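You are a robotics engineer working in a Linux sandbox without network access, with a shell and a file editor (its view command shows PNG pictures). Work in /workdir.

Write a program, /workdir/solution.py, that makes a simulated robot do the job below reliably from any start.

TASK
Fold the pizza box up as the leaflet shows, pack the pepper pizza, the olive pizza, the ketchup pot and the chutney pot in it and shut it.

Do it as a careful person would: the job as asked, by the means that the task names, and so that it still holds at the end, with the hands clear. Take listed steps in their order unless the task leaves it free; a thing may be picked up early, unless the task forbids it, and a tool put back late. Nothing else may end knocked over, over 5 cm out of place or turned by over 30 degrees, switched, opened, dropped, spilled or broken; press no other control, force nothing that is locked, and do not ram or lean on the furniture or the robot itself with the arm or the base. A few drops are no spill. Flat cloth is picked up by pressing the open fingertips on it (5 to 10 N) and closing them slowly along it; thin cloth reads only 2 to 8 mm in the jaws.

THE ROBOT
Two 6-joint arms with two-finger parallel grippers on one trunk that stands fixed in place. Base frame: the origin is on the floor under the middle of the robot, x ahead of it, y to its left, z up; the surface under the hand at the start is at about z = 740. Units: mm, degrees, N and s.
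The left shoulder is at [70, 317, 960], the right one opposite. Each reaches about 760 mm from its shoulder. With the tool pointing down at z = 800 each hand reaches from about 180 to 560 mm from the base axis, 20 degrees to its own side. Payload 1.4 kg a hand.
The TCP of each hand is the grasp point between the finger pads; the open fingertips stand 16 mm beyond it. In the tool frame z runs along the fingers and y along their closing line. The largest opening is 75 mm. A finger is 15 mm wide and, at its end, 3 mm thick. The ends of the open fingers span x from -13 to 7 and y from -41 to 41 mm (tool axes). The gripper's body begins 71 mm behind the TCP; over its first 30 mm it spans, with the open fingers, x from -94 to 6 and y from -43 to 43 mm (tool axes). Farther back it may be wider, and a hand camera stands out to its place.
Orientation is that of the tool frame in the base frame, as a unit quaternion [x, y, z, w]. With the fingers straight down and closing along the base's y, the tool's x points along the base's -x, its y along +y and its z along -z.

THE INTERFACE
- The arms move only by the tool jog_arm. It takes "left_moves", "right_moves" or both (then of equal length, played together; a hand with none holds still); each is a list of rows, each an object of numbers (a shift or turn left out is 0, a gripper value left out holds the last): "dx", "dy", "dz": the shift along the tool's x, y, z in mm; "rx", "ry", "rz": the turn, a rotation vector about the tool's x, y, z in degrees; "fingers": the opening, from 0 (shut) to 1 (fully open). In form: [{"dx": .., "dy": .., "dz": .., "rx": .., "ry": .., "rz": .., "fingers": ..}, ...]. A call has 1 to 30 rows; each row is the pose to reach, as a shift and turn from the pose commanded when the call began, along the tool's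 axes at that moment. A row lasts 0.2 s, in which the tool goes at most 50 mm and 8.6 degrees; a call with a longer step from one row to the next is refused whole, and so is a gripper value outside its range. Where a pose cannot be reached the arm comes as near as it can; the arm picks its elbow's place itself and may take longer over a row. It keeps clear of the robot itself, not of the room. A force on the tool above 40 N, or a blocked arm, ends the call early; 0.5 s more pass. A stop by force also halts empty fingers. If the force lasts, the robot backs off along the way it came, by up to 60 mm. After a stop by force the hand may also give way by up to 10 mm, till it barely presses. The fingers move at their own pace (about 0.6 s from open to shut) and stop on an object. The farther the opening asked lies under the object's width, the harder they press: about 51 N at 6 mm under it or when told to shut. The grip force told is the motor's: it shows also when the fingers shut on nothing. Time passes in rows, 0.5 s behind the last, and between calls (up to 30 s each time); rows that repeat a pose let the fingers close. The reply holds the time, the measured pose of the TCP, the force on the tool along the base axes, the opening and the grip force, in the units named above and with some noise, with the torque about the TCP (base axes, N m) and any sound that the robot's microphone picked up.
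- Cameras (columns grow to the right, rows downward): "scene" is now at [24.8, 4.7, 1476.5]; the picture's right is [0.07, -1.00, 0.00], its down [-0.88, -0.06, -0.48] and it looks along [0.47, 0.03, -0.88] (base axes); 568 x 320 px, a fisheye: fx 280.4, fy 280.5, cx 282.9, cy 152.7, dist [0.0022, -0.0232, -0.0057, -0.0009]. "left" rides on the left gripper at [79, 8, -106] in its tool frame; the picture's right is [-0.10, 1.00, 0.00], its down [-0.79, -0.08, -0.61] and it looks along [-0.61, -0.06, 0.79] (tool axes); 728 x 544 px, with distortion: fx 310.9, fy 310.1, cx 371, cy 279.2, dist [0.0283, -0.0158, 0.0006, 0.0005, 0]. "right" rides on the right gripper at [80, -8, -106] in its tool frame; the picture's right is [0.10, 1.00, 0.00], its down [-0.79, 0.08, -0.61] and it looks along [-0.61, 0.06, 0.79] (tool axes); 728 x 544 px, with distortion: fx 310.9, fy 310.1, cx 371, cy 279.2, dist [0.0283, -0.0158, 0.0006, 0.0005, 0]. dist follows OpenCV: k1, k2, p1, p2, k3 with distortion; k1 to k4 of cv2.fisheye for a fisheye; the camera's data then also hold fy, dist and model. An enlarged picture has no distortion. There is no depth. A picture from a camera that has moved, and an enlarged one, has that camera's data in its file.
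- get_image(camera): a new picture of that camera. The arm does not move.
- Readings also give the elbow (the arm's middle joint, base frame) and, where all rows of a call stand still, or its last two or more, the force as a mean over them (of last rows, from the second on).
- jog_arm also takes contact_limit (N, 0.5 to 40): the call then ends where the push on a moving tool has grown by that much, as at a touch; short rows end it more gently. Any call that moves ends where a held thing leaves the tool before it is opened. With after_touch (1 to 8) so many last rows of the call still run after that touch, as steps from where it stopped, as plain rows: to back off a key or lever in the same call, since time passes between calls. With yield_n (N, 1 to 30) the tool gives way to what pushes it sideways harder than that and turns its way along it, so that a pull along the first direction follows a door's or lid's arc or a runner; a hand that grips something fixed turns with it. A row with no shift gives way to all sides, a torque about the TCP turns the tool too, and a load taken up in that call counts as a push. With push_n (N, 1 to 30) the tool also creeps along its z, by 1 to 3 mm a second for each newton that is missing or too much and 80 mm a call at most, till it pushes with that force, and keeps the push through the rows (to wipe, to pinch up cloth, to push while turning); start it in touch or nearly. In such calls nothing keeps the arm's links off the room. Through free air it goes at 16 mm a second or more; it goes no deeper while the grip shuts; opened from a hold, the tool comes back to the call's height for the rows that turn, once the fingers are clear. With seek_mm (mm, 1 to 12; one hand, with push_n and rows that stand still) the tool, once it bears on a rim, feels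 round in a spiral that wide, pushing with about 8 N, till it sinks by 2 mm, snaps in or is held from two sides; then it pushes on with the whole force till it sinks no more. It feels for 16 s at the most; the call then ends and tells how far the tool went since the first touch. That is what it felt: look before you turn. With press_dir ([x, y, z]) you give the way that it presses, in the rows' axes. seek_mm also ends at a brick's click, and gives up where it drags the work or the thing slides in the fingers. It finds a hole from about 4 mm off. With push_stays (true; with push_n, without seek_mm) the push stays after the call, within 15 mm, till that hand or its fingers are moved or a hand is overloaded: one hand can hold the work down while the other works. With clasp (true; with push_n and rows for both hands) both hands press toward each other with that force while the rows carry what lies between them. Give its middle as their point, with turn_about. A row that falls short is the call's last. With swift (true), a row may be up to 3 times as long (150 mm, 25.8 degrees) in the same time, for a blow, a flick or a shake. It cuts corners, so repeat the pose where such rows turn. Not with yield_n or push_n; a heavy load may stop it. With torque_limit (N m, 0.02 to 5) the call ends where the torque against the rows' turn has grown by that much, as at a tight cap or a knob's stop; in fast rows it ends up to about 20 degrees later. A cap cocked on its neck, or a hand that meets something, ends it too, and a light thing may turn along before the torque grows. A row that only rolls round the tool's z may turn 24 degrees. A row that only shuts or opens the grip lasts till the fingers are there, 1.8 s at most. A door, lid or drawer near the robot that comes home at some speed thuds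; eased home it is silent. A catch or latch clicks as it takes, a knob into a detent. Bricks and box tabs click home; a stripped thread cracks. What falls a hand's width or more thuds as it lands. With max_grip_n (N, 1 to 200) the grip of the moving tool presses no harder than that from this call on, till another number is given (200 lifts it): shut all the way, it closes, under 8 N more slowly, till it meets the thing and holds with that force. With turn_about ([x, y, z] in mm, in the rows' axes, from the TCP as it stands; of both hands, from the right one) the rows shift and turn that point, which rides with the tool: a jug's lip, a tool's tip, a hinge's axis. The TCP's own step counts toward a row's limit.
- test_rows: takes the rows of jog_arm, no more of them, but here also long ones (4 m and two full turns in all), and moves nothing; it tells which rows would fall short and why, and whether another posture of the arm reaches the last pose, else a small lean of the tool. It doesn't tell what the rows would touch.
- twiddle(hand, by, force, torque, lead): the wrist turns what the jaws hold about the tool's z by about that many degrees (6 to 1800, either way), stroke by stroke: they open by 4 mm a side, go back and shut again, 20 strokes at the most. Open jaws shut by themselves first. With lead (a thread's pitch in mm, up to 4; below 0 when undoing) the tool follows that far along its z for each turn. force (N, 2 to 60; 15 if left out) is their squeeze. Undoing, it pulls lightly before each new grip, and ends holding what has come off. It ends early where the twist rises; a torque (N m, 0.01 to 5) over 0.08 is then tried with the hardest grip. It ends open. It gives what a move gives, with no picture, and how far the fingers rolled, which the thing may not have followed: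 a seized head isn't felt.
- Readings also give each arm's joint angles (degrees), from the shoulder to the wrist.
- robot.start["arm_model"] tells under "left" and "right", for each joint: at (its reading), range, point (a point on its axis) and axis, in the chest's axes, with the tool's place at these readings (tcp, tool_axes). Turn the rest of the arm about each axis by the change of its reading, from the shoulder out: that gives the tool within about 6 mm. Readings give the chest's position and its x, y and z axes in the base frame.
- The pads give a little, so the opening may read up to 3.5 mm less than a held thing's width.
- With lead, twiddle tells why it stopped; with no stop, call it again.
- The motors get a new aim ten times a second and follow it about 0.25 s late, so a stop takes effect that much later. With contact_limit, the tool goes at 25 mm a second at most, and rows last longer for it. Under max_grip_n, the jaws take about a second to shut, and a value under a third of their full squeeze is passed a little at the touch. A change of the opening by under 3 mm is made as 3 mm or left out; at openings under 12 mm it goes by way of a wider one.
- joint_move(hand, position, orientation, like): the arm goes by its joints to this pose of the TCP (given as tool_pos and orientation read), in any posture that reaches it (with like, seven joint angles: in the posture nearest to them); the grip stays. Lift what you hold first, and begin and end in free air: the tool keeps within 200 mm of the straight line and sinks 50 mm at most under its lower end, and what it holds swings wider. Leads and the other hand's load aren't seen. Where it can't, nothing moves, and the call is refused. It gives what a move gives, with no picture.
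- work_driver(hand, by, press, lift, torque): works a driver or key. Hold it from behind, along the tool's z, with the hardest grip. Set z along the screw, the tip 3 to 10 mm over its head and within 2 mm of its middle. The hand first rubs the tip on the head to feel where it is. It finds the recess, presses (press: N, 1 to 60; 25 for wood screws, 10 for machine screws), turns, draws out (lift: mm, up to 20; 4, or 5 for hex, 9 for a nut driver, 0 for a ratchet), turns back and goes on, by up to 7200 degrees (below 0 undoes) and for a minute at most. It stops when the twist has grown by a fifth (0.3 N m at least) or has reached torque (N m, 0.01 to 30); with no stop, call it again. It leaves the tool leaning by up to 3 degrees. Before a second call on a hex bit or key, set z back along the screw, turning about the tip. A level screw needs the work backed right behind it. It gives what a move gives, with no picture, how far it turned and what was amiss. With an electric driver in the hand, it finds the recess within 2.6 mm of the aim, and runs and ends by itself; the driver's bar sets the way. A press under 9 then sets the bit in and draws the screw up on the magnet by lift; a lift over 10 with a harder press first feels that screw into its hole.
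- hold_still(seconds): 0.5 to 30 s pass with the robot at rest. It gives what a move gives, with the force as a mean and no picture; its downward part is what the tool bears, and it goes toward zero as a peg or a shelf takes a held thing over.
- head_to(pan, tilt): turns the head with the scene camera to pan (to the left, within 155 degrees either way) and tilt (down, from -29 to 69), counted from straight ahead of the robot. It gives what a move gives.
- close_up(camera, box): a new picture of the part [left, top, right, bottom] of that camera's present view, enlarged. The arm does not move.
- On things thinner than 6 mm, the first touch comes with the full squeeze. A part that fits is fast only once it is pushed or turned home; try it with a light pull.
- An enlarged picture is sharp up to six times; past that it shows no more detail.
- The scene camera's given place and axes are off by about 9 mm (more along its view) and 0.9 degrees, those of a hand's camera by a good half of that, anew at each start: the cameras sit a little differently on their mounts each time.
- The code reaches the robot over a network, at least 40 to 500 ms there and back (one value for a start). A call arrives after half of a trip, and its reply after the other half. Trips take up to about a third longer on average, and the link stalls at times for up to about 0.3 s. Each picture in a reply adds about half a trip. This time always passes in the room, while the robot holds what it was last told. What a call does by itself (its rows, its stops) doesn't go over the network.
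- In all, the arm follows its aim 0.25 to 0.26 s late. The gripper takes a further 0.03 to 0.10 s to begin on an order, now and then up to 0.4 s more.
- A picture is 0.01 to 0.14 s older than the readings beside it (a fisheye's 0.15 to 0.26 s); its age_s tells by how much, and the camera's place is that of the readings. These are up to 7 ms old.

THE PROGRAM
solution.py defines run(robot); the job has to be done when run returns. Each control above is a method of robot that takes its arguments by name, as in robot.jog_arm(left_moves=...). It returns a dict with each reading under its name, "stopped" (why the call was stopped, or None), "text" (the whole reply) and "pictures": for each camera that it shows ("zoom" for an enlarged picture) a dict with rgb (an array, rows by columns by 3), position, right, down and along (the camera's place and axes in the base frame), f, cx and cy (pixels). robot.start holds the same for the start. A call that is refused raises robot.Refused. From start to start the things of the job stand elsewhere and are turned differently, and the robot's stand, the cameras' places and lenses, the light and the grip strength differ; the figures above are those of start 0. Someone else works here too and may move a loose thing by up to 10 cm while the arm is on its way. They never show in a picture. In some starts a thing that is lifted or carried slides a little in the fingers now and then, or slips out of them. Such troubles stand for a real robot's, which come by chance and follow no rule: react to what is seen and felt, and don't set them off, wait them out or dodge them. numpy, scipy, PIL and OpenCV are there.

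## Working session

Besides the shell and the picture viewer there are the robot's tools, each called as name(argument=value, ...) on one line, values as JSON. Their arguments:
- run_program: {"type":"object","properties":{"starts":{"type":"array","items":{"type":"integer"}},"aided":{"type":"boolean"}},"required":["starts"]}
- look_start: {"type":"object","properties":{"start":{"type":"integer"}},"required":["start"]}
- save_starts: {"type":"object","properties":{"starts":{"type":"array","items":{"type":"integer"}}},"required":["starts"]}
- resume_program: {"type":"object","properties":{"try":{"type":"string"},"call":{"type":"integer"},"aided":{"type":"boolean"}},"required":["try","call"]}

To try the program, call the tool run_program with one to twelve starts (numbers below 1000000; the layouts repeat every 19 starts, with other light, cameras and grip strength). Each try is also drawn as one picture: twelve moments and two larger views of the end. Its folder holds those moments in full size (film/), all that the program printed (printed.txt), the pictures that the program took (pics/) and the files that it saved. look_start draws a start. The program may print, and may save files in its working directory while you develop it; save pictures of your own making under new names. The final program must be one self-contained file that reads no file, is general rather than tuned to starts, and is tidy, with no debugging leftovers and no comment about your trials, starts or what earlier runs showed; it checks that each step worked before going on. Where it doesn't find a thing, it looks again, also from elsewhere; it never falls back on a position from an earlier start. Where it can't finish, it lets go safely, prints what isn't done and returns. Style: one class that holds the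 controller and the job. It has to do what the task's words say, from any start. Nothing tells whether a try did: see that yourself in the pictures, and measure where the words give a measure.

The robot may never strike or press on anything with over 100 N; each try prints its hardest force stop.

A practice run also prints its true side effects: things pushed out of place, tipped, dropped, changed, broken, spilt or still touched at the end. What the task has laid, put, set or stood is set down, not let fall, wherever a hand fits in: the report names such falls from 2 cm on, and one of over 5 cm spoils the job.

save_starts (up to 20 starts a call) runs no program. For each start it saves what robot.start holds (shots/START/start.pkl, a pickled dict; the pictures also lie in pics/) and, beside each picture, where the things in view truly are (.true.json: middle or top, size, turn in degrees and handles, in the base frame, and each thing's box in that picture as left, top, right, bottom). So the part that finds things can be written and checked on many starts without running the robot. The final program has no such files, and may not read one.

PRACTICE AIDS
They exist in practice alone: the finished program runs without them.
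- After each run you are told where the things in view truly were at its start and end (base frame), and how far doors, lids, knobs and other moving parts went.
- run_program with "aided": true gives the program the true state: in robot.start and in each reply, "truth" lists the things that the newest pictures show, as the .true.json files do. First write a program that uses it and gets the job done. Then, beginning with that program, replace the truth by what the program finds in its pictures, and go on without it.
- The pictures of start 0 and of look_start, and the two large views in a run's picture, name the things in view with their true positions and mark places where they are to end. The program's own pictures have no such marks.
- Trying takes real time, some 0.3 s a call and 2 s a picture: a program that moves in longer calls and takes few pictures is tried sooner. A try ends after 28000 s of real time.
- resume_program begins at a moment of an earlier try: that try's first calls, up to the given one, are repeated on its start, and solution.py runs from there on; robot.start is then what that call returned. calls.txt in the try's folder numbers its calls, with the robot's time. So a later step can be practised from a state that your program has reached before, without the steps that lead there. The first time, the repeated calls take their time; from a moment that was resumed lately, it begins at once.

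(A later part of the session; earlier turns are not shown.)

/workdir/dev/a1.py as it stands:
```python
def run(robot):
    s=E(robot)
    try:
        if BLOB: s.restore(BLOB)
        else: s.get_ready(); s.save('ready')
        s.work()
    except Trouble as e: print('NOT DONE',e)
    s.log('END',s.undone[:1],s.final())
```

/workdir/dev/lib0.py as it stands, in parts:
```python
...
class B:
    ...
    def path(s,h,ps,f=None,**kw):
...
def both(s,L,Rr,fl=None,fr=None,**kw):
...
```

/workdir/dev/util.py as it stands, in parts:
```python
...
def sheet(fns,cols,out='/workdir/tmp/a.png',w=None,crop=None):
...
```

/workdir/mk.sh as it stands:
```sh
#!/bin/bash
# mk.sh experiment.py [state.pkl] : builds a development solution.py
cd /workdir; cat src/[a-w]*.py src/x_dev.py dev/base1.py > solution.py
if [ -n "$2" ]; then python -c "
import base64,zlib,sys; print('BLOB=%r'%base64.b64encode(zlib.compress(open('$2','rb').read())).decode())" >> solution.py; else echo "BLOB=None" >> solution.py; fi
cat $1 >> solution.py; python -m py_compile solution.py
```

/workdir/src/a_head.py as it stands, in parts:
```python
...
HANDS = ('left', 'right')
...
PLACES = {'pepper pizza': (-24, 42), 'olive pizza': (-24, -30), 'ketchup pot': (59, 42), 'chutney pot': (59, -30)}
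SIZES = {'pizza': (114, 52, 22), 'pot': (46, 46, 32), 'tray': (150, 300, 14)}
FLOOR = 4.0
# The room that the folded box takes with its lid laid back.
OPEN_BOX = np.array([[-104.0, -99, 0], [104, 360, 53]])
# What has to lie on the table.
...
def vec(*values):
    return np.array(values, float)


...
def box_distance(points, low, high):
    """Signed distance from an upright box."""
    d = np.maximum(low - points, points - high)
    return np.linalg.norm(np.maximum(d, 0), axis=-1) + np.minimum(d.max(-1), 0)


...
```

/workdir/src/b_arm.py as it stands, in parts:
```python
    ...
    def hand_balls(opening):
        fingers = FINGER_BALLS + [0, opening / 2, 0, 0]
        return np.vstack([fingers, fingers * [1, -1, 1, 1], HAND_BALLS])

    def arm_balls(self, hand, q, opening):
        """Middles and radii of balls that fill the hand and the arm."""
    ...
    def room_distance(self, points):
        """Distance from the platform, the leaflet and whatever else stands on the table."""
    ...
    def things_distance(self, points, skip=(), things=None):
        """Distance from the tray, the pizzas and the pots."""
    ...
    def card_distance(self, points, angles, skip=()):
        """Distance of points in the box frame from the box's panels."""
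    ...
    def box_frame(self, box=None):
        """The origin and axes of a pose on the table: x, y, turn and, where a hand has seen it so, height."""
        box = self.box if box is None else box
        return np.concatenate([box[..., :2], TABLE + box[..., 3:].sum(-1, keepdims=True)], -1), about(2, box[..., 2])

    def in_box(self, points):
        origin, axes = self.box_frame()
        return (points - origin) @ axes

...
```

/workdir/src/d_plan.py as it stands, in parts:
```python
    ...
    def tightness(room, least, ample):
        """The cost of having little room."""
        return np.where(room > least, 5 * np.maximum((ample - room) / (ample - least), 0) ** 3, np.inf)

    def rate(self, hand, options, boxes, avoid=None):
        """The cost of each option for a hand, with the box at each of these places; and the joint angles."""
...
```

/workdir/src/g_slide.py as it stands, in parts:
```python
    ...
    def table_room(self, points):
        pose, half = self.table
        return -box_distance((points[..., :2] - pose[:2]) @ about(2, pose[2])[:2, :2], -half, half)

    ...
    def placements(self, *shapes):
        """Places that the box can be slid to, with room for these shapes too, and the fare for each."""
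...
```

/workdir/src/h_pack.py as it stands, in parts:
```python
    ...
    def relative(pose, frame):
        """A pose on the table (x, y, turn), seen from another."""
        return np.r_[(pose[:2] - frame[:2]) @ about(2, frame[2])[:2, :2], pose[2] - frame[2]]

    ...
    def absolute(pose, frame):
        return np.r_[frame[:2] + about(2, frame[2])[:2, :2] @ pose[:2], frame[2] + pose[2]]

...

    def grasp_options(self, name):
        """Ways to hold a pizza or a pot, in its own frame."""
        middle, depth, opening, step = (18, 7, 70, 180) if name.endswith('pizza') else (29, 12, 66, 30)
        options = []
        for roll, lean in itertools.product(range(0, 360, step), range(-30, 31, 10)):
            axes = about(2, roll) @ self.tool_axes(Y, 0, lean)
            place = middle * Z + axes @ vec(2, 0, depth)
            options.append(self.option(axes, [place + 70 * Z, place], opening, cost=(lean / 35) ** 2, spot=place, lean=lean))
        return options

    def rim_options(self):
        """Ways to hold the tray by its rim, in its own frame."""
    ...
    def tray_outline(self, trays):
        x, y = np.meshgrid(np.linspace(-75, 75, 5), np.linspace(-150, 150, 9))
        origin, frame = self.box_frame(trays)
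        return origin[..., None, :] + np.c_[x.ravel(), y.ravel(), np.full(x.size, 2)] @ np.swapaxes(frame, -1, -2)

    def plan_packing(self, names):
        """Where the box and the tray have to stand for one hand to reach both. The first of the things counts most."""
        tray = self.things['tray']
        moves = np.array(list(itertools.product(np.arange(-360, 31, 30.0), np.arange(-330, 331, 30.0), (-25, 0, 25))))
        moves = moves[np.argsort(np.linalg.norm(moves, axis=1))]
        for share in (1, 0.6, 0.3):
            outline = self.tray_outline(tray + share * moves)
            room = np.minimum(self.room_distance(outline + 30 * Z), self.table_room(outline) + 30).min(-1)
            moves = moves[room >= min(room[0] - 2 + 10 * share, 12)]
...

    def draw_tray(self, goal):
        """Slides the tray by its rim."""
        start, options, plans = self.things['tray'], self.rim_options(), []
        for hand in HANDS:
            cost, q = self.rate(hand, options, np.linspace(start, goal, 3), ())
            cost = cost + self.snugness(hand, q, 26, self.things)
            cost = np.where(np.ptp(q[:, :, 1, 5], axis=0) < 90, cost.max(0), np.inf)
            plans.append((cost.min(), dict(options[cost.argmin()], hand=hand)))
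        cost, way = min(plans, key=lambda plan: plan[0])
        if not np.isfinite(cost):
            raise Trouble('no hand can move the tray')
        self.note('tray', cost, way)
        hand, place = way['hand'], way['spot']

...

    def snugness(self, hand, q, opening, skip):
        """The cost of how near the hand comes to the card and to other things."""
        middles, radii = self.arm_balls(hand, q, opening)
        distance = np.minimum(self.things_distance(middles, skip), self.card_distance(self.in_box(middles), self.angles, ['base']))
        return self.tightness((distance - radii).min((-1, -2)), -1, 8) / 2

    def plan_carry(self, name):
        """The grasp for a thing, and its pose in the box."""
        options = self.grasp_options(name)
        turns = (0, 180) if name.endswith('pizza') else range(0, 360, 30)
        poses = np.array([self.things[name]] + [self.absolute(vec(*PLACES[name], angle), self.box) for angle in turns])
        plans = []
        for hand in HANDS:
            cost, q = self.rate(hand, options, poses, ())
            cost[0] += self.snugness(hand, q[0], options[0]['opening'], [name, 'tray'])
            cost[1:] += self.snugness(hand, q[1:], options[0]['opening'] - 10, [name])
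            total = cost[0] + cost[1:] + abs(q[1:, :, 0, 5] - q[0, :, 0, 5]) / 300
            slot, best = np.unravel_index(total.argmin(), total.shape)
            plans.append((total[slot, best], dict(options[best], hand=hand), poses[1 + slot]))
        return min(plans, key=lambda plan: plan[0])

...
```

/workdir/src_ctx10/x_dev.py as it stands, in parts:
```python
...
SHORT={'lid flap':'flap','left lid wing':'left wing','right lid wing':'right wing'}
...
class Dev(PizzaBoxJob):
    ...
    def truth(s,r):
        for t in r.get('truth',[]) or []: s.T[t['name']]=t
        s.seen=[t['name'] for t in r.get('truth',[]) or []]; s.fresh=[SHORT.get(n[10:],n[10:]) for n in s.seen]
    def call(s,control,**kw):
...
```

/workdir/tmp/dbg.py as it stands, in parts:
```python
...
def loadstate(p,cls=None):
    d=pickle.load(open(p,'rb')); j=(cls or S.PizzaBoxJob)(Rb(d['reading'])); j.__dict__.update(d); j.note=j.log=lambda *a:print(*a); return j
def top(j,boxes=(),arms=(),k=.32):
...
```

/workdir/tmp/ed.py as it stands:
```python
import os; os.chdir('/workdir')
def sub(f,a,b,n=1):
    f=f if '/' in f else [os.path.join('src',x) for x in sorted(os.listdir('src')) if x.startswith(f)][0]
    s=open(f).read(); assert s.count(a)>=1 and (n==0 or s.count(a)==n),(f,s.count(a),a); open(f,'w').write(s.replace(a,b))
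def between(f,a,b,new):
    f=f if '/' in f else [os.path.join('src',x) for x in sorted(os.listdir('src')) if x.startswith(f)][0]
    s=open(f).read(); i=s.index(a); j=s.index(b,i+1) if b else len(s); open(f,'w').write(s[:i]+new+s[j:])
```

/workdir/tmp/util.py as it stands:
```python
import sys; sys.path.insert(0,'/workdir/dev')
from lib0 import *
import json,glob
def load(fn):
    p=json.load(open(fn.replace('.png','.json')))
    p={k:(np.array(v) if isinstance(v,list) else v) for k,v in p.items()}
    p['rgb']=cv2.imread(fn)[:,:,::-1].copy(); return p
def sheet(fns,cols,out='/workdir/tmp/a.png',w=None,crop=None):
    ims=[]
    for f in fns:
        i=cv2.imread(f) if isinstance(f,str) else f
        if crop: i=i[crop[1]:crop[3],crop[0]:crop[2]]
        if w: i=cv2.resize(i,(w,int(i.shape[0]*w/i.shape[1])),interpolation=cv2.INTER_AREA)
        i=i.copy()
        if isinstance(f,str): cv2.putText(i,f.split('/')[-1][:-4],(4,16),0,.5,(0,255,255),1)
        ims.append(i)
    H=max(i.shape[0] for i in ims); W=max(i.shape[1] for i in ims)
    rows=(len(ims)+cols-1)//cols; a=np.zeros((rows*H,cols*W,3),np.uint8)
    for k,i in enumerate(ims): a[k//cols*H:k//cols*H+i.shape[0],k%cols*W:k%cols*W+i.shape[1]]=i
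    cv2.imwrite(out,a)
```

View /workdir/tmp/a.png

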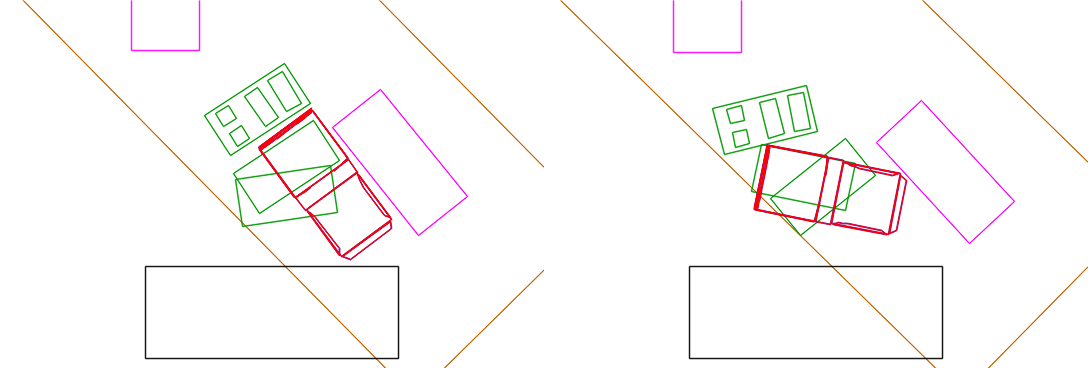

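```bash
cd /workdir/tmp; python - <<'E'
from ed import *
between('h_','    def plan_packing','    def draw_tray','''    def tray_moves(self):
        """Places that the tray can be drawn to: their fares, and for the best holds their costs and the arm's balls on the way."""
        tray = self.things['tray']
        moves = np.array(list(itertools.product(np.arange(-300, 31, 30.0), np.arange(-270, 271, 30.0), (-50, -25, 0, 25, 50))))
        moves = moves[np.argsort(np.linalg.norm(moves, axis=1))]
        for share in (1, 0.6, 0.3):
            outline = self.tray_outline(tray + share * moves)
            room = np.minimum(self.room_distance(outline + 30 * Z), self.table_room(outline) + 55).min(-1)
            moves = moves[room >= min(room[0] - 2 + 10 * share, 12)]
        costs, balls = [], []
        for hand in HANDS:
            cost, q = self.rate(hand, self.rim_options(), tray + moves, ())
            cost = np.where(abs(q[:, :, 1, 5] - q[0, :, 1, 5]) < 90, np.maximum(cost, cost[0]), np.inf)
            best = np.argsort(cost)[:, :5]
            costs.append(np.take_along_axis(cost, best, 1))
            balls.append(self.arm_balls(hand, np.linspace(q[0, best, 1], q[np.arange(len(q))[:, None], best, 1], 3, axis=2), 26))
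        costs = np.concatenate(costs, 1) + 2.5 + np.linalg.norm(moves * [1, 1, 2.4], axis=1)[:, None] / 120
        costs[0] = 0
        keep = costs.min(1) < np.inf
        return tray + moves[keep], costs[keep], np.concatenate([middles for middles, _ in balls], 1)[keep], balls[0][1]

    def plan_packing(self, names):
        """Where the box and the tray have to stand for a hand to reach both. The first of the things counts most."""
        trays, rim_costs, rim_balls, radii = self.tray_moves()
        boxes, fares = self.placements()
        totals = rim_costs.min(1)[:, None] + fares
        for name in names:
            options, pose = self.grasp_options(name, 60), self.relative(self.things[name], trays[0])
            picks = [self.absolute(pose, tray if (abs(pose[:2]) < [75, 150]).all() else trays[0]) for tray in trays]
            puts = [self.absolute(vec(*PLACES[name], 0), box) for box in boxes]
            cost = np.inf if name == names[0] else 4
            for hand in HANDS:
                pick, put = (self.rate(hand, options, np.array(poses), ())[0] for poses in (picks, puts))
                put += self.snugness(hand, self.rate(hand, options, self.absolute(vec(*PLACES[name], 0), self.box)[None], ())[1][0],
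                                     options[0]['opening'] - 10, [name], len(self.hand_balls(0)))
                pick, put = (part.reshape(len(part), -1, len(LEANS)).min(1) for part in (pick, put))
                cost = np.minimum(cost, (pick[:, None] + put).min(-1))
            totals = totals + cost
        best = (totals[0].min(), boxes[totals[0].argmin()], trays[0])
        for m in np.argsort(totals[1:].min(1)) + 1:
            chosen = np.nonzero(totals[m] < best[0])[0]
            if len(chosen) == 0:
                break
            origin, frame = self.box_frame(boxes[chosen])
            tray_room, hand_room = (box_distance((points.reshape(-1, 3) - origin[:, None]) @ frame, *OPEN_BOX).reshape(-1, *points.shape[:-1])
                                    for points in (self.tray_outline(np.linspace(trays[0], trays[m], 4)[1:]), rim_balls[m]))
            total = totals[m, chosen] + self.tightness(tray_room.min((1, 2)), 8, 28)
            total += (rim_costs[m] - rim_costs[m].min() + self.tightness((hand_room - radii).min((2, 3)), 3, 15)).min(1)
            best = min(best, (total.min(), boxes[chosen[total.argmin()]], trays[m]), key=lambda plan: plan[0])
        return best

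''')
sub('h_','''    def grasp_options(self, name):''','''    def grasp_options(self, name, step=30):''')
sub('h_','''(29, 12, 66, 30)''','''(29, 12, 66, step)''')
sub('h_','''range(0, 360, step), range(-30, 31, 10))''','''range(0, 360, step), LEANS)''')
sub('a_',"FLOOR = 4.0\n","FLOOR = 4.0\nLEANS = range(-30, 31, 10)\n")
sub('h_','''    def snugness(self, hand, q, opening, skip):
        """The cost of how near the hand comes to the card and to other things."""
        middles, radii = self.arm_balls(hand, q, opening)
''','''    def snugness(self, hand, q, opening, skip):
        """The cost of how near the hand comes to the card and to other things."""
        middles, radii = self.arm_balls(hand, q, opening)
''')
sub('h_','''                put += self.snugness(hand, self.rate(hand, options, self.absolute(vec(*PLACES[name], 0), self.box)[None], ())[1][0],
                                     options[0]['opening'] - 10, [name], len(self.hand_balls(0)))
''','''                put += snug
''')
sub('h_','''            cost = np.inf if name == names[0] else 4
''','''            cost = np.inf if name == names[0] else 4
            snug = self.snugness(options, self.absolute(vec(*PLACES[name], 0), self.box)[None], [name], -10)
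''')
between('h_','    def snugness','    def plan_carry','''    def snugness(self, options, poses, skip, wider=0):
        """The cost of how near the hand comes to the card and to other things, for each option at each of these poses."""
        balls = self.hand_balls(options[0]['opening'] + wider)
        middles = np.array([o['tcp'][:, None] + balls[:, :3] @ o['axes'].transpose(0, 2, 1) for o in options])
        middles = np.array([origin + middles @ frame.T for origin, frame in zip(*self.box_frame(poses))])
        distance = np.minimum(self.things_distance(middles, skip), self.card_distance(self.in_box(middles), self.angles, ['base']))
        return self.tightness((distance - balls[:, 3]).min((-1, -2)), -1, 8) / 2

''')
sub('h_',"self.snugness(hand, q, 26, self.things)","self.snugness(options, np.linspace(start, goal, 3), self.things)")
sub('h_',"self.snugness(hand, q[0], options[0]['opening'], [name, 'tray'])","self.snugness(options, poses[:1], [name, 'tray'])[0]")
sub('h_',"self.snugness(hand, q[1:], options[0]['opening'] - 10, [name])","self.snugness(options, poses[1:], [name], -10)")
E
cd ..; ./mk.sh dev/a1.py; cd tmp; cat > pp.py <<'E'
from dbg import *
import glob,time
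ims=[]
for L in sys.argv[1:]:
    j=loadstate(sorted(glob.glob(f'/workdir/tmp/fk/{L}/state_fold_the_right_wing*'))[0]); t0=time.process_time()
    c,b,t=j.plan_packing(list(PLACES)); print(L,round(c,1),b-j.box,t-j.things['tray'],round(time.process_time()-t0))
    j.things['new tray']=t
    ims.append(top(j,[b]))
sheet(ims,3,w=440)
E
python pp.py 12 15 5 3 4 9
```

```text
12 8.8 [-160.   100.    37.5] [-90. 120. -25.] 12
15 7.9 [-80. -60.   0.] [-60.   0.   0.] 9
5 6.5 [-100.   -40.    22.5] [-180.   30.  -25.] 7
3 6.4 [0. 0. 0.] [0. 0. 0.] 7
4 7.4 [-120.     0.    22.5] [-60.   0.   0.] 8
9 7.4 [-40. -40.   0.] [-120.   90.  -25.] 8
```

View /workdir/tmp/a.png

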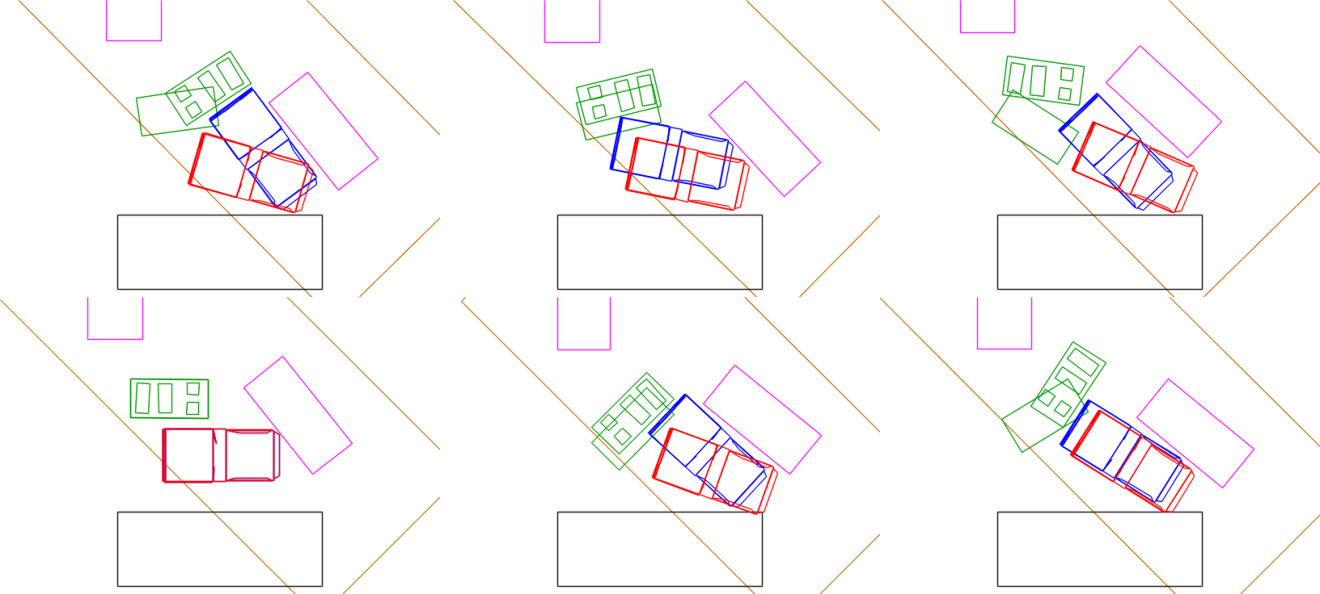

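```bash
cd /workdir; python - <<'E'
import sys; sys.path.insert(0,'tmp')
from ed import *
sub('x_',"s.fresh=[SHORT.get(n[10:],n[10:]) for n in s.seen]","s.when=getattr(s,'when',{}); s.when.update({SHORT.get(n[10:],n[10:]):s.calls for n in s.seen}); s.fresh=[n for n,c in s.when.items() if 0<=s.calls-c<3]")
E
./mk.sh dev/a1.py; cd tmp; (timeout 2500 python fake.py 12 15 4 5 0 1 2 3 > fk_a.txt 2>&1 &) ; (timeout 2500 python fake.py 17 9 11 6 7 8 10 14 > fk_b.txt 2>&1 &); sleep 100; cat fk_a.txt fk_b.txt | cut -c1-200
```

```text
== 12
8 0.0r 0.0r 0.87l 0.24l 0.69l 0.72l 0.68r 0.62l 0.01r 0.0r 0.27r 1.48l 0.66l 1.39l 0.05l 0.67r 0.92l cpu 73
[631 1059s] END []  box[360. -79. 134.]
== 15
== 17
5 0.0r 0.11r 0.28l 1.02l 0.68r 0.64l 2.01r 1.1r 0.0r 0.0r 0.27r 0.55l 0.29l 0.49l 2.06l 0.38r 1.26l cpu 69
[581 976s] END []  box[ 436. -300.  150.]
== 9
```

```bash
cd /workdir/tmp; cat fk_a.txt fk_b.txt | sed 's/ box.*//' | paste - - - | cut -c1-200; (timeout 3000 python fb.py '065_start8,065_start0,065_start15' > fb_out.txt 2>&1 &)
```

```text
== 12	8 0.0r 0.0r 0.87l 0.24l 0.69l 0.72l 0.68r 0.62l 0.01r 0.0r 0.27r 1.48l 0.66l 1.39l 0.05l 0.67r 0.92l cpu 73	[631 1059s] END [] 
== 15	7 0.0r 0.0r 3.49r 0.37r 0.16l 0.68l 1.69l 0.66r 0.62l 0.0r 0.0r 0.01r 1.52l 0.67l 0.95l 0.33l 0.75r 1.08l cpu 144	[645 1087s] END [] 
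== 4	7 0.0r 0.03r 3.3r 0.23r 0.17l 0.68r 1.76l 0.65r 0.67l 0.29r 0.06r 1.11r 1.76r 0.31l 0.49l 0.02l 0.73r 1.16l cpu 202	[646 1082s] END [] 
== 5	6 0.0r 0.0r 0.28l 0.19l 0.68l 0.64l 2.82r 0.75r 0.63l 0.18r 0.0r 0.39r 0.36l 0.3l 0.04l 0.01l 0.0r 0.87l cpu 271	[633 1050s] END [] 
== 0	4 0.92l 0.57r 0.16l 0.84l 0.68l 0.16l 0.93r 1.1r 0.0r 0.0r 0.03r 0.52l 0.35l 0.02l 0.04l 0.07r 1.24l cpu 319	[586 978s] END [] 
== 1	5 0.0r 0.63r 0.17l 0.28l 0.68l 1.69l 0.66r 4.53r 1.15r 0.0r 0.0r 0.0r 0.35l 0.4l 0.66l 0.66l 0.28r 1.1l cpu 409	[601 990s] END [] 
== 2	6 0.0r 0.37r 0.87l 0.74l 0.6r 0.63l 0.65r 0.67r 0.0r 0.0r 0.27r 1.49l 0.7l 0.42l 0.69l 0.09r 1.89l cpu 474	[585 990s] END [] 
== 3	7 0.0r 0.0r 3.22r 0.21r 0.53l 1.02l 0.68l 2.8r 2.54r 0.74l 0.02r 0.0r 0.13r 0.77l 0.7l 0.9l 0.44l 0.57r 0.84l cpu 546	[672 1141s] END [] 
== 17	5 0.0r 0.11r 0.28l 1.02l 0.68r 0.64l 2.01r 1.1r 0.0r 0.0r 0.27r 0.55l 0.29l 0.49l 2.06l 0.38r 1.26l cpu 69	[581 976s] END [] 
== 9	9 0.0r 0.0r 0.27l 0.18l 0.71l 0.62l 2.99r 0.94r 0.62l 0.27r 0.0r 0.32r 1.72l 0.29l 0.13l 0.01l 1.01r 0.84l cpu 146	[668 1110s] END [] 
== 11	8 0.0r 0.73r 3.54r 0.4r 0.48l 0.68l 0.42l 0.66r 0.62l 0.27r 0.0r 0.27r 0.44l 0.29l 0.04l 0.0l 1.44r 0.84l cpu 213	[656 1117s] END [] 
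== 6	3 0.0r 0.0r 2.72r 0.56l 0.68r 0.8l 1.93r 1.1r 0.0r 0.0r 0.0r 0.78r 0.8l 0.18l 0.09l 0.14r 1.89l cpu 273	[554 933s] END [] 
== 7	3 0.0r 0.0r 0.81l 0.58l 0.6r 1.69l 0.68r 0.52r 0.0r 0.0r 0.32r 0.39r 0.37l 0.67l 0.01l 0.62r 1.86l cpu 328	[558 939s] END [] 
== 8	7 0.0r 1.12r 0.18l 0.25l 0.68l 0.69l 2.8r 0.93r 0.62l 0.0r 0.0r 0.0r 1.55l 0.74l 0.34l 0.04l 0.37r 0.68l cpu 402	[646 1074s] END [] 
== 10	6 0.0r 0.0r 1.43r 0.55l 0.68r 0.81l 0.68r 3.61r 2.2r 0.0r 0.0r 0.0r 0.95r 1.75l 1.54l 0.69l 0.14r 2.31l cpu 491	[615 1040s] END [] 
== 14	4 0.0r 0.37r 0.61l 0.6l 0.6r 0.63l 0.65r 0.59r 0.0r 0.21r 1.05r 0.45l 0.24l 0.55l 0.01l 0.0r 1.24l cpu 543	[563 939s] END [] 
```

run_program(starts=[13,16,18,3,4,12], aided=true)

```text
start 13: the program ran to its end; ended at 969 s after 491 calls; force stops 0; side effects: none; picture: runs/066_start13/film.png
truly, at the start (base frame, mm): pizza box middle [351.0, -171.0, 741.0], turned 138.0 degrees; pepper pizza middle [541.0, 117.0, 755.0], turned 97.0 degrees; pizza box inside top [349.0, -172.0, 743.0], turned 138.0 degrees; olive pizza middle [625.0, 131.0, 755.0], turned 101.0 degrees; ketchup pot middle [738.0, 112.0, 760.0], turned 99.0 degrees; chutney pot middle [726.0, 187.0, 760.0], turned 99.0 degrees; pizza box right side middle [256.0, -87.0, 741.0], turned to 0.0 degrees (shut 90.0, open 0.0); pizza box front wall middle [431.0, -80.0, 741.0], turned to -0.0 degrees (shut 90.0, open 0.0); pizza box right front ear middle [337.0, 5.0, 741.0], turned to -0.0 degrees (shut 90.0, open 0.0); pizza box back wall middle [270.0, -262.0, 741.0], turned to -0.0 degrees (shut 90.0, open 0.0); pizza box right back ear middle [176.0, -178.0, 741.0], turned to 0.0 degrees (shut 90.0, open 0.0); pizza box wall top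 middle [450.0, -58.0, 741.0], turned to -0.0 degrees (shut 90.0, open 0.0); pizza box inner wall middle [469.0, -38.0, 741.0], turned to 0.0 degrees (shut 90.0, open 0.0); pizza box left side middle [445.0, -255.0, 741.0], turned to 0.0 degrees (shut 90.0, open 0.0); pizza box left front ear middle [527.0, -163.0, 741.0], turned to -0.0 degrees (shut 90.0, open 0.0); pizza box left back ear middle [365.0, -345.0, 741.0], turned to 0.0 degrees (shut 90.0, open 0.0)
truly, at the end (base frame, mm): pizza box middle [266.0, -236.0, 742.0], turned 118.0 degrees; pepper pizza middle [540.0, 138.0, 755.0], turned 93.0 degrees; pizza box inside top [264.0, -236.0, 743.0], turned 118.0 degrees; olive pizza middle [625.0, 146.0, 755.0], turned 97.0 degrees; ketchup pot middle [736.0, 118.0, 760.0], turned 95.0 degrees; chutney pot middle [729.0, 193.0, 760.0], turned 95.0 degrees; pizza box left lid wing middle [109.0, -453.0, 742.0], turned to 0.0 degrees (shut 90.0, open 0.0); pizza box left back ear middle [211.0, -389.0, 766.0], turned to -12.1 degrees (shut 90.0, open 0.0); pizza box lid middle [56.0, -349.0, 741.0], turned to 0.0 degrees (shut 90.0, open 0.0); pizza box lid flap middle [-42.0, -402.0, 742.0], turned to 0.0 degrees (shut 90.0, open 0.0); pizza box back wall middle [159.0, -293.0, 741.0], turned to 0.0 degrees (shut 90.0, open 0.0); pizza box left side middle [315.0, -326.0, 767.0], turned to 86.4 degrees (shut 90.0, open 0.0)
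truly, parts that move: pizza box right side turns from 90 (shut) to 0 (open) degrees: 0 at the start, 0 to 148.8 on the way, 88.8 at the end; pizza box front wall turns from 90 (shut) to 0 (open) degrees: -0 at the start, -3.8 to 0.5 on the way, -0.1 at the end; pizza box right front ear turns from 90 (shut) to 0 (open) degrees: -0 at the start, -36.8 to 143.7 on the way, 83.8 at the end; pizza box back wall turns from 90 (shut) to 0 (open) degrees: -0 at the start, -0.4 to 0.5 on the way, 0 at the end; pizza box right back ear turns from 90 (shut) to 0 (open) degrees: 0 at the start, -36.8 to 0 on the way, -17.9 at the end; pizza box wall top turns from 90 (shut) to 0 (open) degrees: -0 at the start, -0 to 41.6 on the way, 15.1 at the end; pizza box inner wall turns from 90 (shut) to 0 (open) degrees: 0 at the start, -0.7 to 42.1 on the way, 17.9 at the end; pizza box left side turns from 90 (shut) to 0 (open) degrees: 0 at the start, 0 to 146.6 on the way, 86.4 at the end
NOT DONE could not fold the inner wall

start 16: the program ran to its end; ended at 1665 s after 769 calls; force stops 4, the hardest at 40 N; side effects: none; picture: runs/066_start16/film.png
truly, at the start (base frame, mm): pizza box middle [350.0, -106.0, 741.0], turned 124.0 degrees; pepper pizza middle [505.0, 109.0, 755.0], turned 136.0 degrees; pizza box inside top [349.0, -107.0, 743.0], turned 124.0 degrees; olive pizza middle [563.0, 173.0, 755.0], turned 140.0 degrees; ketchup pot middle [664.0, 227.0, 760.0], turned 138.0 degrees; chutney pot middle [608.0, 278.0, 760.0], turned 138.0 degrees; pizza box right side middle [279.0, -1.0, 741.0], turned to 0.0 degrees (shut 90.0, open 0.0); pizza box right back ear middle [179.0, -70.0, 741.0], turned to 0.0 degrees (shut 90.0,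 open 0.0); pizza box right front ear middle [380.0, 67.0, 741.0], turned to -0.0 degrees (shut 90.0, open 0.0); pizza box back wall middle [250.0, -175.0, 741.0], turned to -0.0 degrees (shut 90.0, open 0.0); serving tray middle [576.0, 187.0, 747.0], turned 138.0 degrees; pizza box front wall middle [451.0, -37.0, 741.0], turned to -0.0 degrees (shut 90.0, open 0.0); pizza box wall top middle [474.0, -21.0, 741.0], turned to -0.0 degrees (shut 90.0, open 0.0); pizza box right lid wing middle [85.0, -146.0, 741.0], turned to 0.0 degrees (shut 90.0, open 0.0); pizza box left side middle [422.0, -211.0, 741.0], turned to 0.0 degrees (shut 90.0, open 0.0); pizza box lid middle [153.0, -240.0, 741.0], turned to 0.0 degrees (shut 90.0, open 0.0)
truly, at the end (base frame, mm): pizza box middle [366.0, -76.0, 742.0], turned 158.0 degrees; pepper pizza middle [506.0, 111.0, 755.0], turned 135.0 degrees; pizza box inside top [365.0, -77.0, 743.0], turned 158.0 degrees; olive pizza middle [564.0, 174.0, 755.0], turned 139.0 degrees; ketchup pot middle [665.0, 228.0, 760.0], turned 137.0 degrees; chutney pot middle [609.0, 279.0, 760.0], turned 137.0 degrees; pizza box lid flap middle [237.0, -401.0, 742.0], turned to 0.8 degrees (shut 90.0, open 0.0); pizza box lid middle [278.0, -297.0, 741.0], turned to -0.0 degrees (shut 90.0, open 0.0); pizza box right lid wing middle [168.0, -257.0, 742.0], turned to 0.1 degrees (shut 90.0, open 0.0); pizza box left lid wing middle [385.0, -343.0, 742.0], turned to 0.3 degrees (shut 90.0, open 0.0); pizza box right back ear middle [222.0, -149.0, 766.0], turned to -6.2 degrees (shut 90.0, open 0.0); box leaflet middle [534.0, -389.0, 873.0], turned -123.0 degrees; pizza box back wall middle [321.0, -189.0, 741.0], turned to -0.0 degrees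 (shut 90.0, open 0.0)
truly, parts that move: pizza box right side turns from 90 (shut) to 0 (open) degrees: 0 at the start, 0 to 143.6 on the way, 85.5 at the end; pizza box right back ear turns from 90 (shut) to 0 (open) degrees: 0 at the start, -20.8 to 0 on the way, -6.2 at the end; pizza box right front ear turns from 90 (shut) to 0 (open) degrees: -0 at the start, -20.8 to 143.2 on the way, 85 at the end; pizza box back wall turns from 90 (shut) to 0 (open) degrees: -0 at the start, -1.2 to 6.6 on the way, -0 at the end; pizza box front wall turns from 90 (shut) to 0 (open) degrees: -0 at the start, -2.9 to 91.4 on the way, 52.3 at the end; pizza box wall top turns from 90 (shut) to 0 (open) degrees: -0 at the start, -0 to 60.3 on the way, 34 at the end; pizza box right lid wing turns from 90 (shut) to 0 (open) degrees: 0 at the start, 0 to 0.1 on the way, 0.1 at the end; pizza box left side turns from 90 (shut) to 0 (open) degrees: 0 at the start, 0 to 145.3 on the way, 86.9 at the end
fold the right side: the arm was stopped: stopped in row 4 (right hand): the force on the tool passed its limit at 40 N (the readings are from after the stop); the commanded pose is now the measured one
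fold the left side: the arm was stopped: stopped in row 4 (right hand): the force on the tool passed its limit at 40 N (the readings are from after the stop); the commanded pose is now the measured one
fold the left side: the arm was stopped: stopped in row 4 (right hand): the force on the tool passed its limit at 40 N (the readings are from after the stop); the commanded pose is now the measured one
fold the inner wall: the arm was stopped: right hand out of reach, approached as far as the arm can: row 1 (row 1: the arm would meet the robot's body; short by 32.0 mm and 8.0 degrees)
lock the front wall: the arm was stopped: stopped in row 4 (right hand): the force on the tool passed its limit at 40 N (the readings are from after the stop); the commanded pose is now the measured one
NOT DONE could not lock the front wall

start 18: the program ran to its end; ended at 1108 s after 636 calls; force stops 1, the hardest at 40 N; side effects: none; picture: runs/066_start18/film.png
truly, at the start (base frame, mm): pizza box middle [361.0, -158.0, 741.0], turned 115.0 degrees; pepper pizza middle [542.0, 107.0, 755.0], turned 107.0 degrees; pizza box inside top [360.0, -159.0, 743.0], turned 115.0 degrees; olive pizza middle [623.0, 135.0, 755.0], turned 111.0 degrees; ketchup pot middle [738.0, 135.0, 760.0], turned 109.0 degrees; chutney pot middle [713.0, 206.0, 760.0], turned 109.0 degrees; pizza box right side middle [307.0, -43.0, 741.0], turned to 0.0 degrees (shut 90.0, open 0.0); pizza box back wall middle [251.0, -210.0, 741.0], turned to -0.0 degrees (shut 90.0, open 0.0); pizza box right back ear middle [198.0, -95.0, 741.0], turned to 0.0 degrees (shut 90.0, open 0.0); pizza box front wall middle [471.0, -107.0, 741.0], turned to -0.0 degrees (shut 90.0, open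 0.0); pizza box right front ear middle [419.0, 8.0, 741.0], turned to -0.0 degrees (shut 90.0, open 0.0); pizza box left side middle [415.0, -273.0, 741.0], turned to 0.0 degrees (shut 90.0, open 0.0); pizza box wall top middle [497.0, -95.0, 741.0], turned to -0.0 degrees (shut 90.0, open 0.0); pizza box left back ear middle [305.0, -324.0, 741.0], turned to 0.0 degrees (shut 90.0, open 0.0); pizza box inner wall middle [522.0, -83.0, 741.0], turned to 0.0 degrees (shut 90.0, open 0.0); pizza box lid middle [145.0, -259.0, 741.0], turned to -0.0 degrees (shut 90.0, open 0.0)
truly, at the end (base frame, mm): pizza box middle [283.0, -249.0, 742.0], turned 103.0 degrees; pepper pizza middle [542.0, 107.0, 755.0], turned 107.0 degrees; pizza box inside top [281.0, -250.0, 743.0], turned 103.0 degrees; olive pizza middle [623.0, 135.0, 755.0], turned 111.0 degrees; ketchup pot middle [738.0, 135.0, 760.0], turned 109.0 degrees; chutney pot middle [713.0, 206.0, 760.0], turned 109.0 degrees; pizza box left back ear middle [190.0, -382.0, 766.0], turned to -13.0 degrees (shut 90.0, open 0.0); pizza box left lid wing middle [73.0, -417.0, 742.0], turned to 0.0 degrees (shut 90.0, open 0.0); pizza box left side middle [306.0, -350.0, 767.0], turned to 86.8 degrees (shut 90.0, open 0.0); pizza box back wall middle [164.0, -276.0, 742.0], turned to -0.0 degrees (shut 90.0, open 0.0); pizza box left front ear middle [392.0, -300.0, 768.0], turned to 85.2 degrees (shut 90.0, open 0.0)
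truly, parts that move: pizza box right side turns from 90 (shut) to 0 (open) degrees: 0 at the start, 0 to 147 on the way, 87.2 at the end; pizza box back wall turns from 90 (shut) to 0 (open) degrees: -0 at the start, -0.6 to 0.5 on the way, -0 at the end; pizza box right back ear turns from 90 (shut) to 0 (open) degrees: 0 at the start, -29.1 to 0 on the way, -13.9 at the end; pizza box front wall turns from 90 (shut) to 0 (open) degrees: -0 at the start, -3.4 to 0.3 on the way, -0 at the end; pizza box right front ear turns from 90 (shut) to 0 (open) degrees: -0 at the start, -29.2 to 143.3 on the way, 84.9 at the end; pizza box left side turns from 90 (shut) to 0 (open) degrees: 0 at the start, 0 to 146.7 on the way, 86.8 at the end; pizza box wall top turns from 90 (shut) to 0 (open) degrees: -0 at the start, -0 to 139.5 on the way, 72.4 at the end; pizza box left back ear turns from 90 (shut) to 0 (open) degrees: 0 at the start, -27.9 to 0.1 on the way, -13 at the end
fold the right side: the arm was stopped: stopped in row 2 (right hand): the force on the tool passed its limit at 40 N (the readings are from after the stop); the commanded pose is now the measured one
NOT DONE could not fold the inner wall

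start 3: the program ran to its end; ended at 1657 s after 740 calls; force stops 2, the hardest at 56 N; side effects: box lid is still touched; picture: runs/066_start3/film.png
truly, at the start (base frame, mm): pizza box middle [327.0, -98.0, 741.0], turned 120.0 degrees; pepper pizza middle [608.0, 298.0, 755.0], turned -3.0 degrees; pizza box inside top [326.0, -99.0, 743.0], turned 120.0 degrees; olive pizza middle [608.0, 212.0, 755.0], turned 1.0 degrees; ketchup pot middle [569.0, 105.0, 760.0], turned -1.0 degrees; chutney pot middle [645.0, 104.0, 760.0], turned -1.0 degrees; pizza box right side middle [264.0, 12.0, 741.0], turned to 0.0 degrees (shut 90.0, open 0.0); pizza box right back ear middle [159.0, -49.0, 741.0], turned to 0.0 degrees (shut 90.0, open 0.0); pizza box back wall middle [222.0, -159.0, 741.0], turned to -0.0 degrees (shut 90.0, open 0.0); pizza box right front ear middle [370.0, 73.0, 741.0], turned to -0.0 degrees (shut 90.0, open 0.0); pizza box front wall middle [433.0, -37.0, 741.0], turned to -0.0 degrees (shut 90.0, open 0.0); pizza box wall top middle [457.0, -22.0, 741.0], turned to -0.0 degrees (shut 90.0, open 0.0); pizza box left side middle [391.0, -207.0, 741.0], turned to 0.0 degrees (shut 90.0, open 0.0); pizza box inner wall middle [481.0, -8.0, 741.0], turned to 0.0 degrees (shut 90.0, open 0.0); pizza box left back ear middle [286.0, -268.0, 741.0], turned to 0.0 degrees (shut 90.0, open 0.0); pizza box lid middle [121.0, -217.0, 741.0], turned to 0.0 degrees (shut 90.0, open 0.0)
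truly, at the end (base frame, mm): pizza box middle [385.0, 122.0, 742.0], turned -179.0 degrees; pepper pizza middle [609.0, 299.0, 755.0], turned -3.0 degrees; pizza box inside top [386.0, 120.0, 744.0], turned -179.0 degrees; olive pizza middle [608.0, 213.0, 755.0], turned 1.0 degrees; ketchup pot middle [569.0, 105.0, 760.0], turned -1.0 degrees; chutney pot middle [645.0, 104.0, 760.0], turned -1.0 degrees; pizza box right lid wing middle [289.0, -121.0, 762.0], turned to 79.8 degrees (shut 90.0, open 0.0); pizza box lid middle [390.0, -116.0, 742.0], turned to -0.8 degrees (shut 90.0, open 0.0); pizza box lid flap middle [392.0, -218.0, 759.0], turned to 58.4 degrees (shut 90.0, open 0.0); pizza box left lid wing middle [482.0, -118.0, 761.0], turned to 102.7 degrees (shut 90.0, open 0.0); pizza box back wall middle [388.0, 0.0, 743.0], turned to -0.0 degrees (shut 90.0, open 0.0); pizza box right back ear middle [313.0, 25.0, 768.0], turned to 85.3 degrees (shut 90.0, open 0.0); pizza box left back ear middle [461.0, 28.0, 767.0], turned to 85.8 degrees (shut 90.0, open 0.0); box leaflet middle [542.0, -306.0, 873.0], turned -141.0 degrees; pizza box right side middle [283.0, 120.0, 767.0], turned to 88.8 degrees (shut 90.0, open 0.0); pizza box left side middle [487.0, 124.0, 767.0], turned to 90.2 degrees (shut 90.0, open 0.0)
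truly, parts that move: pizza box right side turns from 90 (shut) to 0 (open) degrees: 0 at the start, 0 to 144.2 on the way, 88.8 at the end; pizza box right back ear turns from 90 (shut) to 0 (open) degrees: 0 at the start, -22.5 to 144.4 on the way, 85.3 at the end; pizza box back wall turns from 90 (shut) to 0 (open) degrees: -0 at the start, -0.8 to 3.8 on the way, -0 at the end; pizza box right front ear turns from 90 (shut) to 0 (open) degrees: -0 at the start, -22.6 to 143.1 on the way, 89.6 at the end; pizza box front wall turns from 90 (shut) to 0 (open) degrees: -0 at the start, -0.1 to 90.5 on the way, 89.5 at the end; pizza box wall top turns from 90 (shut) to 0 (open) degrees: -0 at the start, -0 to 151.5 on the way, 81.2 at the end; pizza box left side turns from 90 (shut) to 0 (open) degrees: 0 at the start, 0 to 145.9 on the way, 90.2 at the end; pizza box inner wall turns from 90 (shut) to 0 (open) degrees: 0 at the start, 0 to 109.1 on the way, 97.9 at the end
lock the front wall: the arm was stopped: stopped in row 14 (left hand): the force on the tool passed its limit at 51 N (the readings are from after the stop); the commanded pose is now the measured one
fold the right wing: the arm was stopped: stopped in row 3 (right hand): the force on the tool passed its limit at 56 N (the readings are from after the stop); the commanded pose is now the measured one
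NOT DONE the arm was stopped: stopped in row 2 (right hand): the arm was blocked (hand on something outside); the commanded pose is now the measured one

start 4: the program ran to its end; ended at 1220 s after 639 calls; force stops 0; side effects: none; picture: runs/066_start4/film.png
truly, at the start (base frame, mm): pizza box middle [283.0, -137.0, 741.0], turned 130.0 degrees; pepper pizza middle [623.0, 33.0, 755.0], turned -137.0 degrees; pizza box inside top [282.0, -139.0, 743.0], turned 130.0 degrees; olive pizza middle [563.0, 94.0, 755.0], turned -133.0 degrees; ketchup pot middle [514.0, 197.0, 760.0], turned -135.0 degrees; chutney pot middle [460.0, 144.0, 760.0], turned -135.0 degrees; pizza box front wall middle [376.0, -59.0, 741.0], turned to -0.0 degrees (shut 90.0, open 0.0); pizza box wall top middle [398.0, -41.0, 741.0], turned to -0.0 degrees (shut 90.0, open 0.0); pizza box right front ear middle [295.0, 38.0, 741.0], turned to -0.0 degrees (shut 90.0, open 0.0); pizza box right side middle [201.0, -41.0, 741.0], turned to 0.0 degrees (shut 90.0, open 0.0); pizza box left side middle [365.0, -234.0, 741.0], turned to 0.0 degrees (shut 90.0, open 0.0); pizza box inner wall middle [419.0, -23.0, 741.0], turned to 0.0 degrees (shut 90.0, open 0.0); pizza box left front ear middle [458.0, -155.0, 741.0], turned to -0.0 degrees (shut 90.0, open 0.0); pizza box back wall middle [190.0, -216.0, 741.0], turned to -0.0 degrees (shut 90.0, open 0.0); pizza box left back ear middle [272.0, -312.0, 741.0], turned to 0.0 degrees (shut 90.0, open 0.0); serving tray middle [550.0, 107.0, 747.0], turned -135.0 degrees
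truly, at the end (base frame, mm): pizza box middle [382.0, -110.0, 741.0], turned 143.0 degrees; pepper pizza middle [623.0, 33.0, 755.0], turned -137.0 degrees; pizza box inside top [381.0, -112.0, 743.0], turned 143.0 degrees; olive pizza middle [563.0, 94.0, 755.0], turned -133.0 degrees; ketchup pot middle [514.0, 197.0, 760.0], turned -135.0 degrees; chutney pot middle [460.0, 144.0, 760.0], turned -135.0 degrees; pizza box lid flap middle [168.0, -388.0, 742.0], turned to 0.1 degrees (shut 90.0, open 0.0); pizza box lid middle [237.0, -300.0, 742.0], turned to -0.0 degrees (shut 90.0, open 0.0); pizza box left lid wing middle [327.0, -373.0, 742.0], turned to 0.0 degrees (shut 90.0, open 0.0); pizza box right lid wing middle [142.0, -231.0, 742.0], turned to 0.0 degrees (shut 90.0, open 0.0); pizza box left back ear middle [395.0, -272.0, 766.0], turned to -12.9 degrees (shut 90.0, open 0.0)
truly, parts that move: pizza box front wall turns from 90 (shut) to 0 (open) degrees: -0 at the start, -2.2 to 90.6 on the way, 52.3 at the end; pizza box wall top turns from 90 (shut) to 0 (open) degrees: -0 at the start, -0 to 60 on the way, 33.9 at the end; pizza box right front ear turns from 90 (shut) to 0 (open) degrees: -0 at the start, -42.6 to 144.3 on the way, 85.9 at the end; pizza box right side turns from 90 (shut) to 0 (open) degrees: 0 at the start, 0 to 150.1 on the way, 88.1 at the end; pizza box left side turns from 90 (shut) to 0 (open) degrees: 0 at the start, 0 to 145.9 on the way, 87.3 at the end; pizza box inner wall turns from 90 (shut) to 0 (open) degrees: 0 at the start, -0.4 to 133 on the way, 79.8 at the end; pizza box left front ear turns from 90 (shut) to 0 (open) degrees: -0 at the start, -27.3 to 142.1 on the way, 85.3 at the end; pizza box back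 wall turns from 90 (shut) to 0 (open) degrees: -0 at the start, -0.1 to 2.5 on the way, 0 at the end
turn in the left front ear: the arm was stopped: left hand out of reach, approached as far as the arm can: row 1 (row 1: the arm would meet the other arm; short by 12.0 mm and 0.0 degrees)
NOT DONE could not lock the front wall

start 12: the program ran to its end; ended at 2378 s after 1237 calls; force stops 4, the hardest at 44 N; side effects: box on the floor; box half on the floor; box half on the floor; box pot on the floor; box pot on the floor; picture: runs/066_start12/film.png
truly, at the start (base frame, mm): pizza box middle [360.0, -79.0, 741.0], turned 134.0 degrees; pepper pizza middle [713.0, -39.0, 755.0], turned -149.0 degrees; pizza box inside top [359.0, -80.0, 743.0], turned 134.0 degrees; olive pizza middle [666.0, 33.0, 755.0], turned -145.0 degrees; ketchup pot middle [638.0, 144.0, 760.0], turned -147.0 degrees; chutney pot middle [575.0, 102.0, 760.0], turned -147.0 degrees; pizza box back wall middle [273.0, -164.0, 741.0], turned to -0.0 degrees (shut 90.0, open 0.0); pizza box right back ear middle [185.0, -73.0, 741.0], turned to 0.0 degrees (shut 90.0, open 0.0); pizza box right front ear middle [359.0, 97.0, 741.0], turned to -0.0 degrees (shut 90.0, open 0.0); pizza box right side middle [272.0, 12.0, 741.0], turned to 0.0 degrees (shut 90.0, open 0.0); pizza box lid middle [190.0, -246.0, 741.0], turned to 0.0 degrees (shut 90.0, open 0.0); pizza box right lid wing middle [106.0, -165.0, 741.0], turned to 0.0 degrees (shut 90.0, open 0.0); pizza box left back ear middle [362.0, -254.0, 741.0], turned to 0.0 degrees (shut 90.0, open 0.0); pizza box left side middle [449.0, -169.0, 741.0], turned to 0.0 degrees (shut 90.0, open 0.0);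 pizza box front wall middle [447.0, 6.0, 741.0], turned to -0.0 degrees (shut 90.0, open 0.0); pizza box wall top middle [467.0, 26.0, 741.0], turned to -0.0 degrees (shut 90.0, open 0.0)
truly, at the end (base frame, mm): pizza box middle [432.0, 432.0, 105.0], turned -58.0 degrees; pizza box inside top [430.0, 433.0, 105.0], turned -58.0 degrees; olive pizza middle [370.0, 506.0, 11.0], turned 9.0 degrees; ketchup pot middle [532.0, 548.0, 20.0], turned 174.0 degrees; chutney pot middle [530.0, 808.0, 21.0], turned 142.0 degrees; box leaflet middle [508.0, -413.0, 873.0], turned -139.0 degrees
truly, parts that move: pizza box back wall turns from 90 (shut) to 0 (open) degrees: -0 at the start, -1 to 91 on the way, 27.4 at the end; pizza box right back ear turns from 90 (shut) to 0 (open) degrees: 0 at the start, -25.9 to 170.8 on the way, 151.3 at the end; pizza box right front ear turns from 90 (shut) to 0 (open) degrees: -0 at the start, -26 to 143.5 on the way, 89.6 at the end; pizza box right side turns from 90 (shut) to 0 (open) degrees: 0 at the start, 0 to 145.4 on the way, 89.5 at the end; pizza box lid turns from 90 (shut) to 0 (open) degrees: 0 at the start, -0.1 to 126.8 on the way, 98.1 at the end; pizza box right lid wing turns from 90 (shut) to 0 (open) degrees: 0 at the start, 0 to 163.9 on the way, 103.2 at the end; pizza box left back ear turns from 90 (shut) to 0 (open) degrees: 0 at the start, -24.7 to 170.4 on the way, 150.4 at the end; pizza box left side turns from 90 (shut) to 0 (open) degrees: 0 at the start, 0 to 145 on the way, 89.5 at the end
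lock the front wall: the arm was stopped: stopped in row 22 (left hand): the force on the tool passed its limit at 42 N (the readings are from after the stop); the commanded pose is now the measured one
raise the back wall: the arm was stopped: stopped in row 3 (right hand): the arm was blocked (forearm on something outside); the commanded pose is now the measured one
raise the back wall: the arm was stopped: stopped in row 10 (right hand): the force on the tool passed its limit at 44 N (the readings are from after the stop); the commanded pose is now the measured one
shut the lid: the arm was stopped: stopped in row 10 (left hand): the force on the tool passed its limit at 44 N (the readings are from after the stop); the commanded pose is now the measured one
shut the lid: the arm was stopped: stopped in row 6 (left hand): the force on the tool passed its limit at 43 N (the readings are from after the stop); the commanded pose is now the measured one
```

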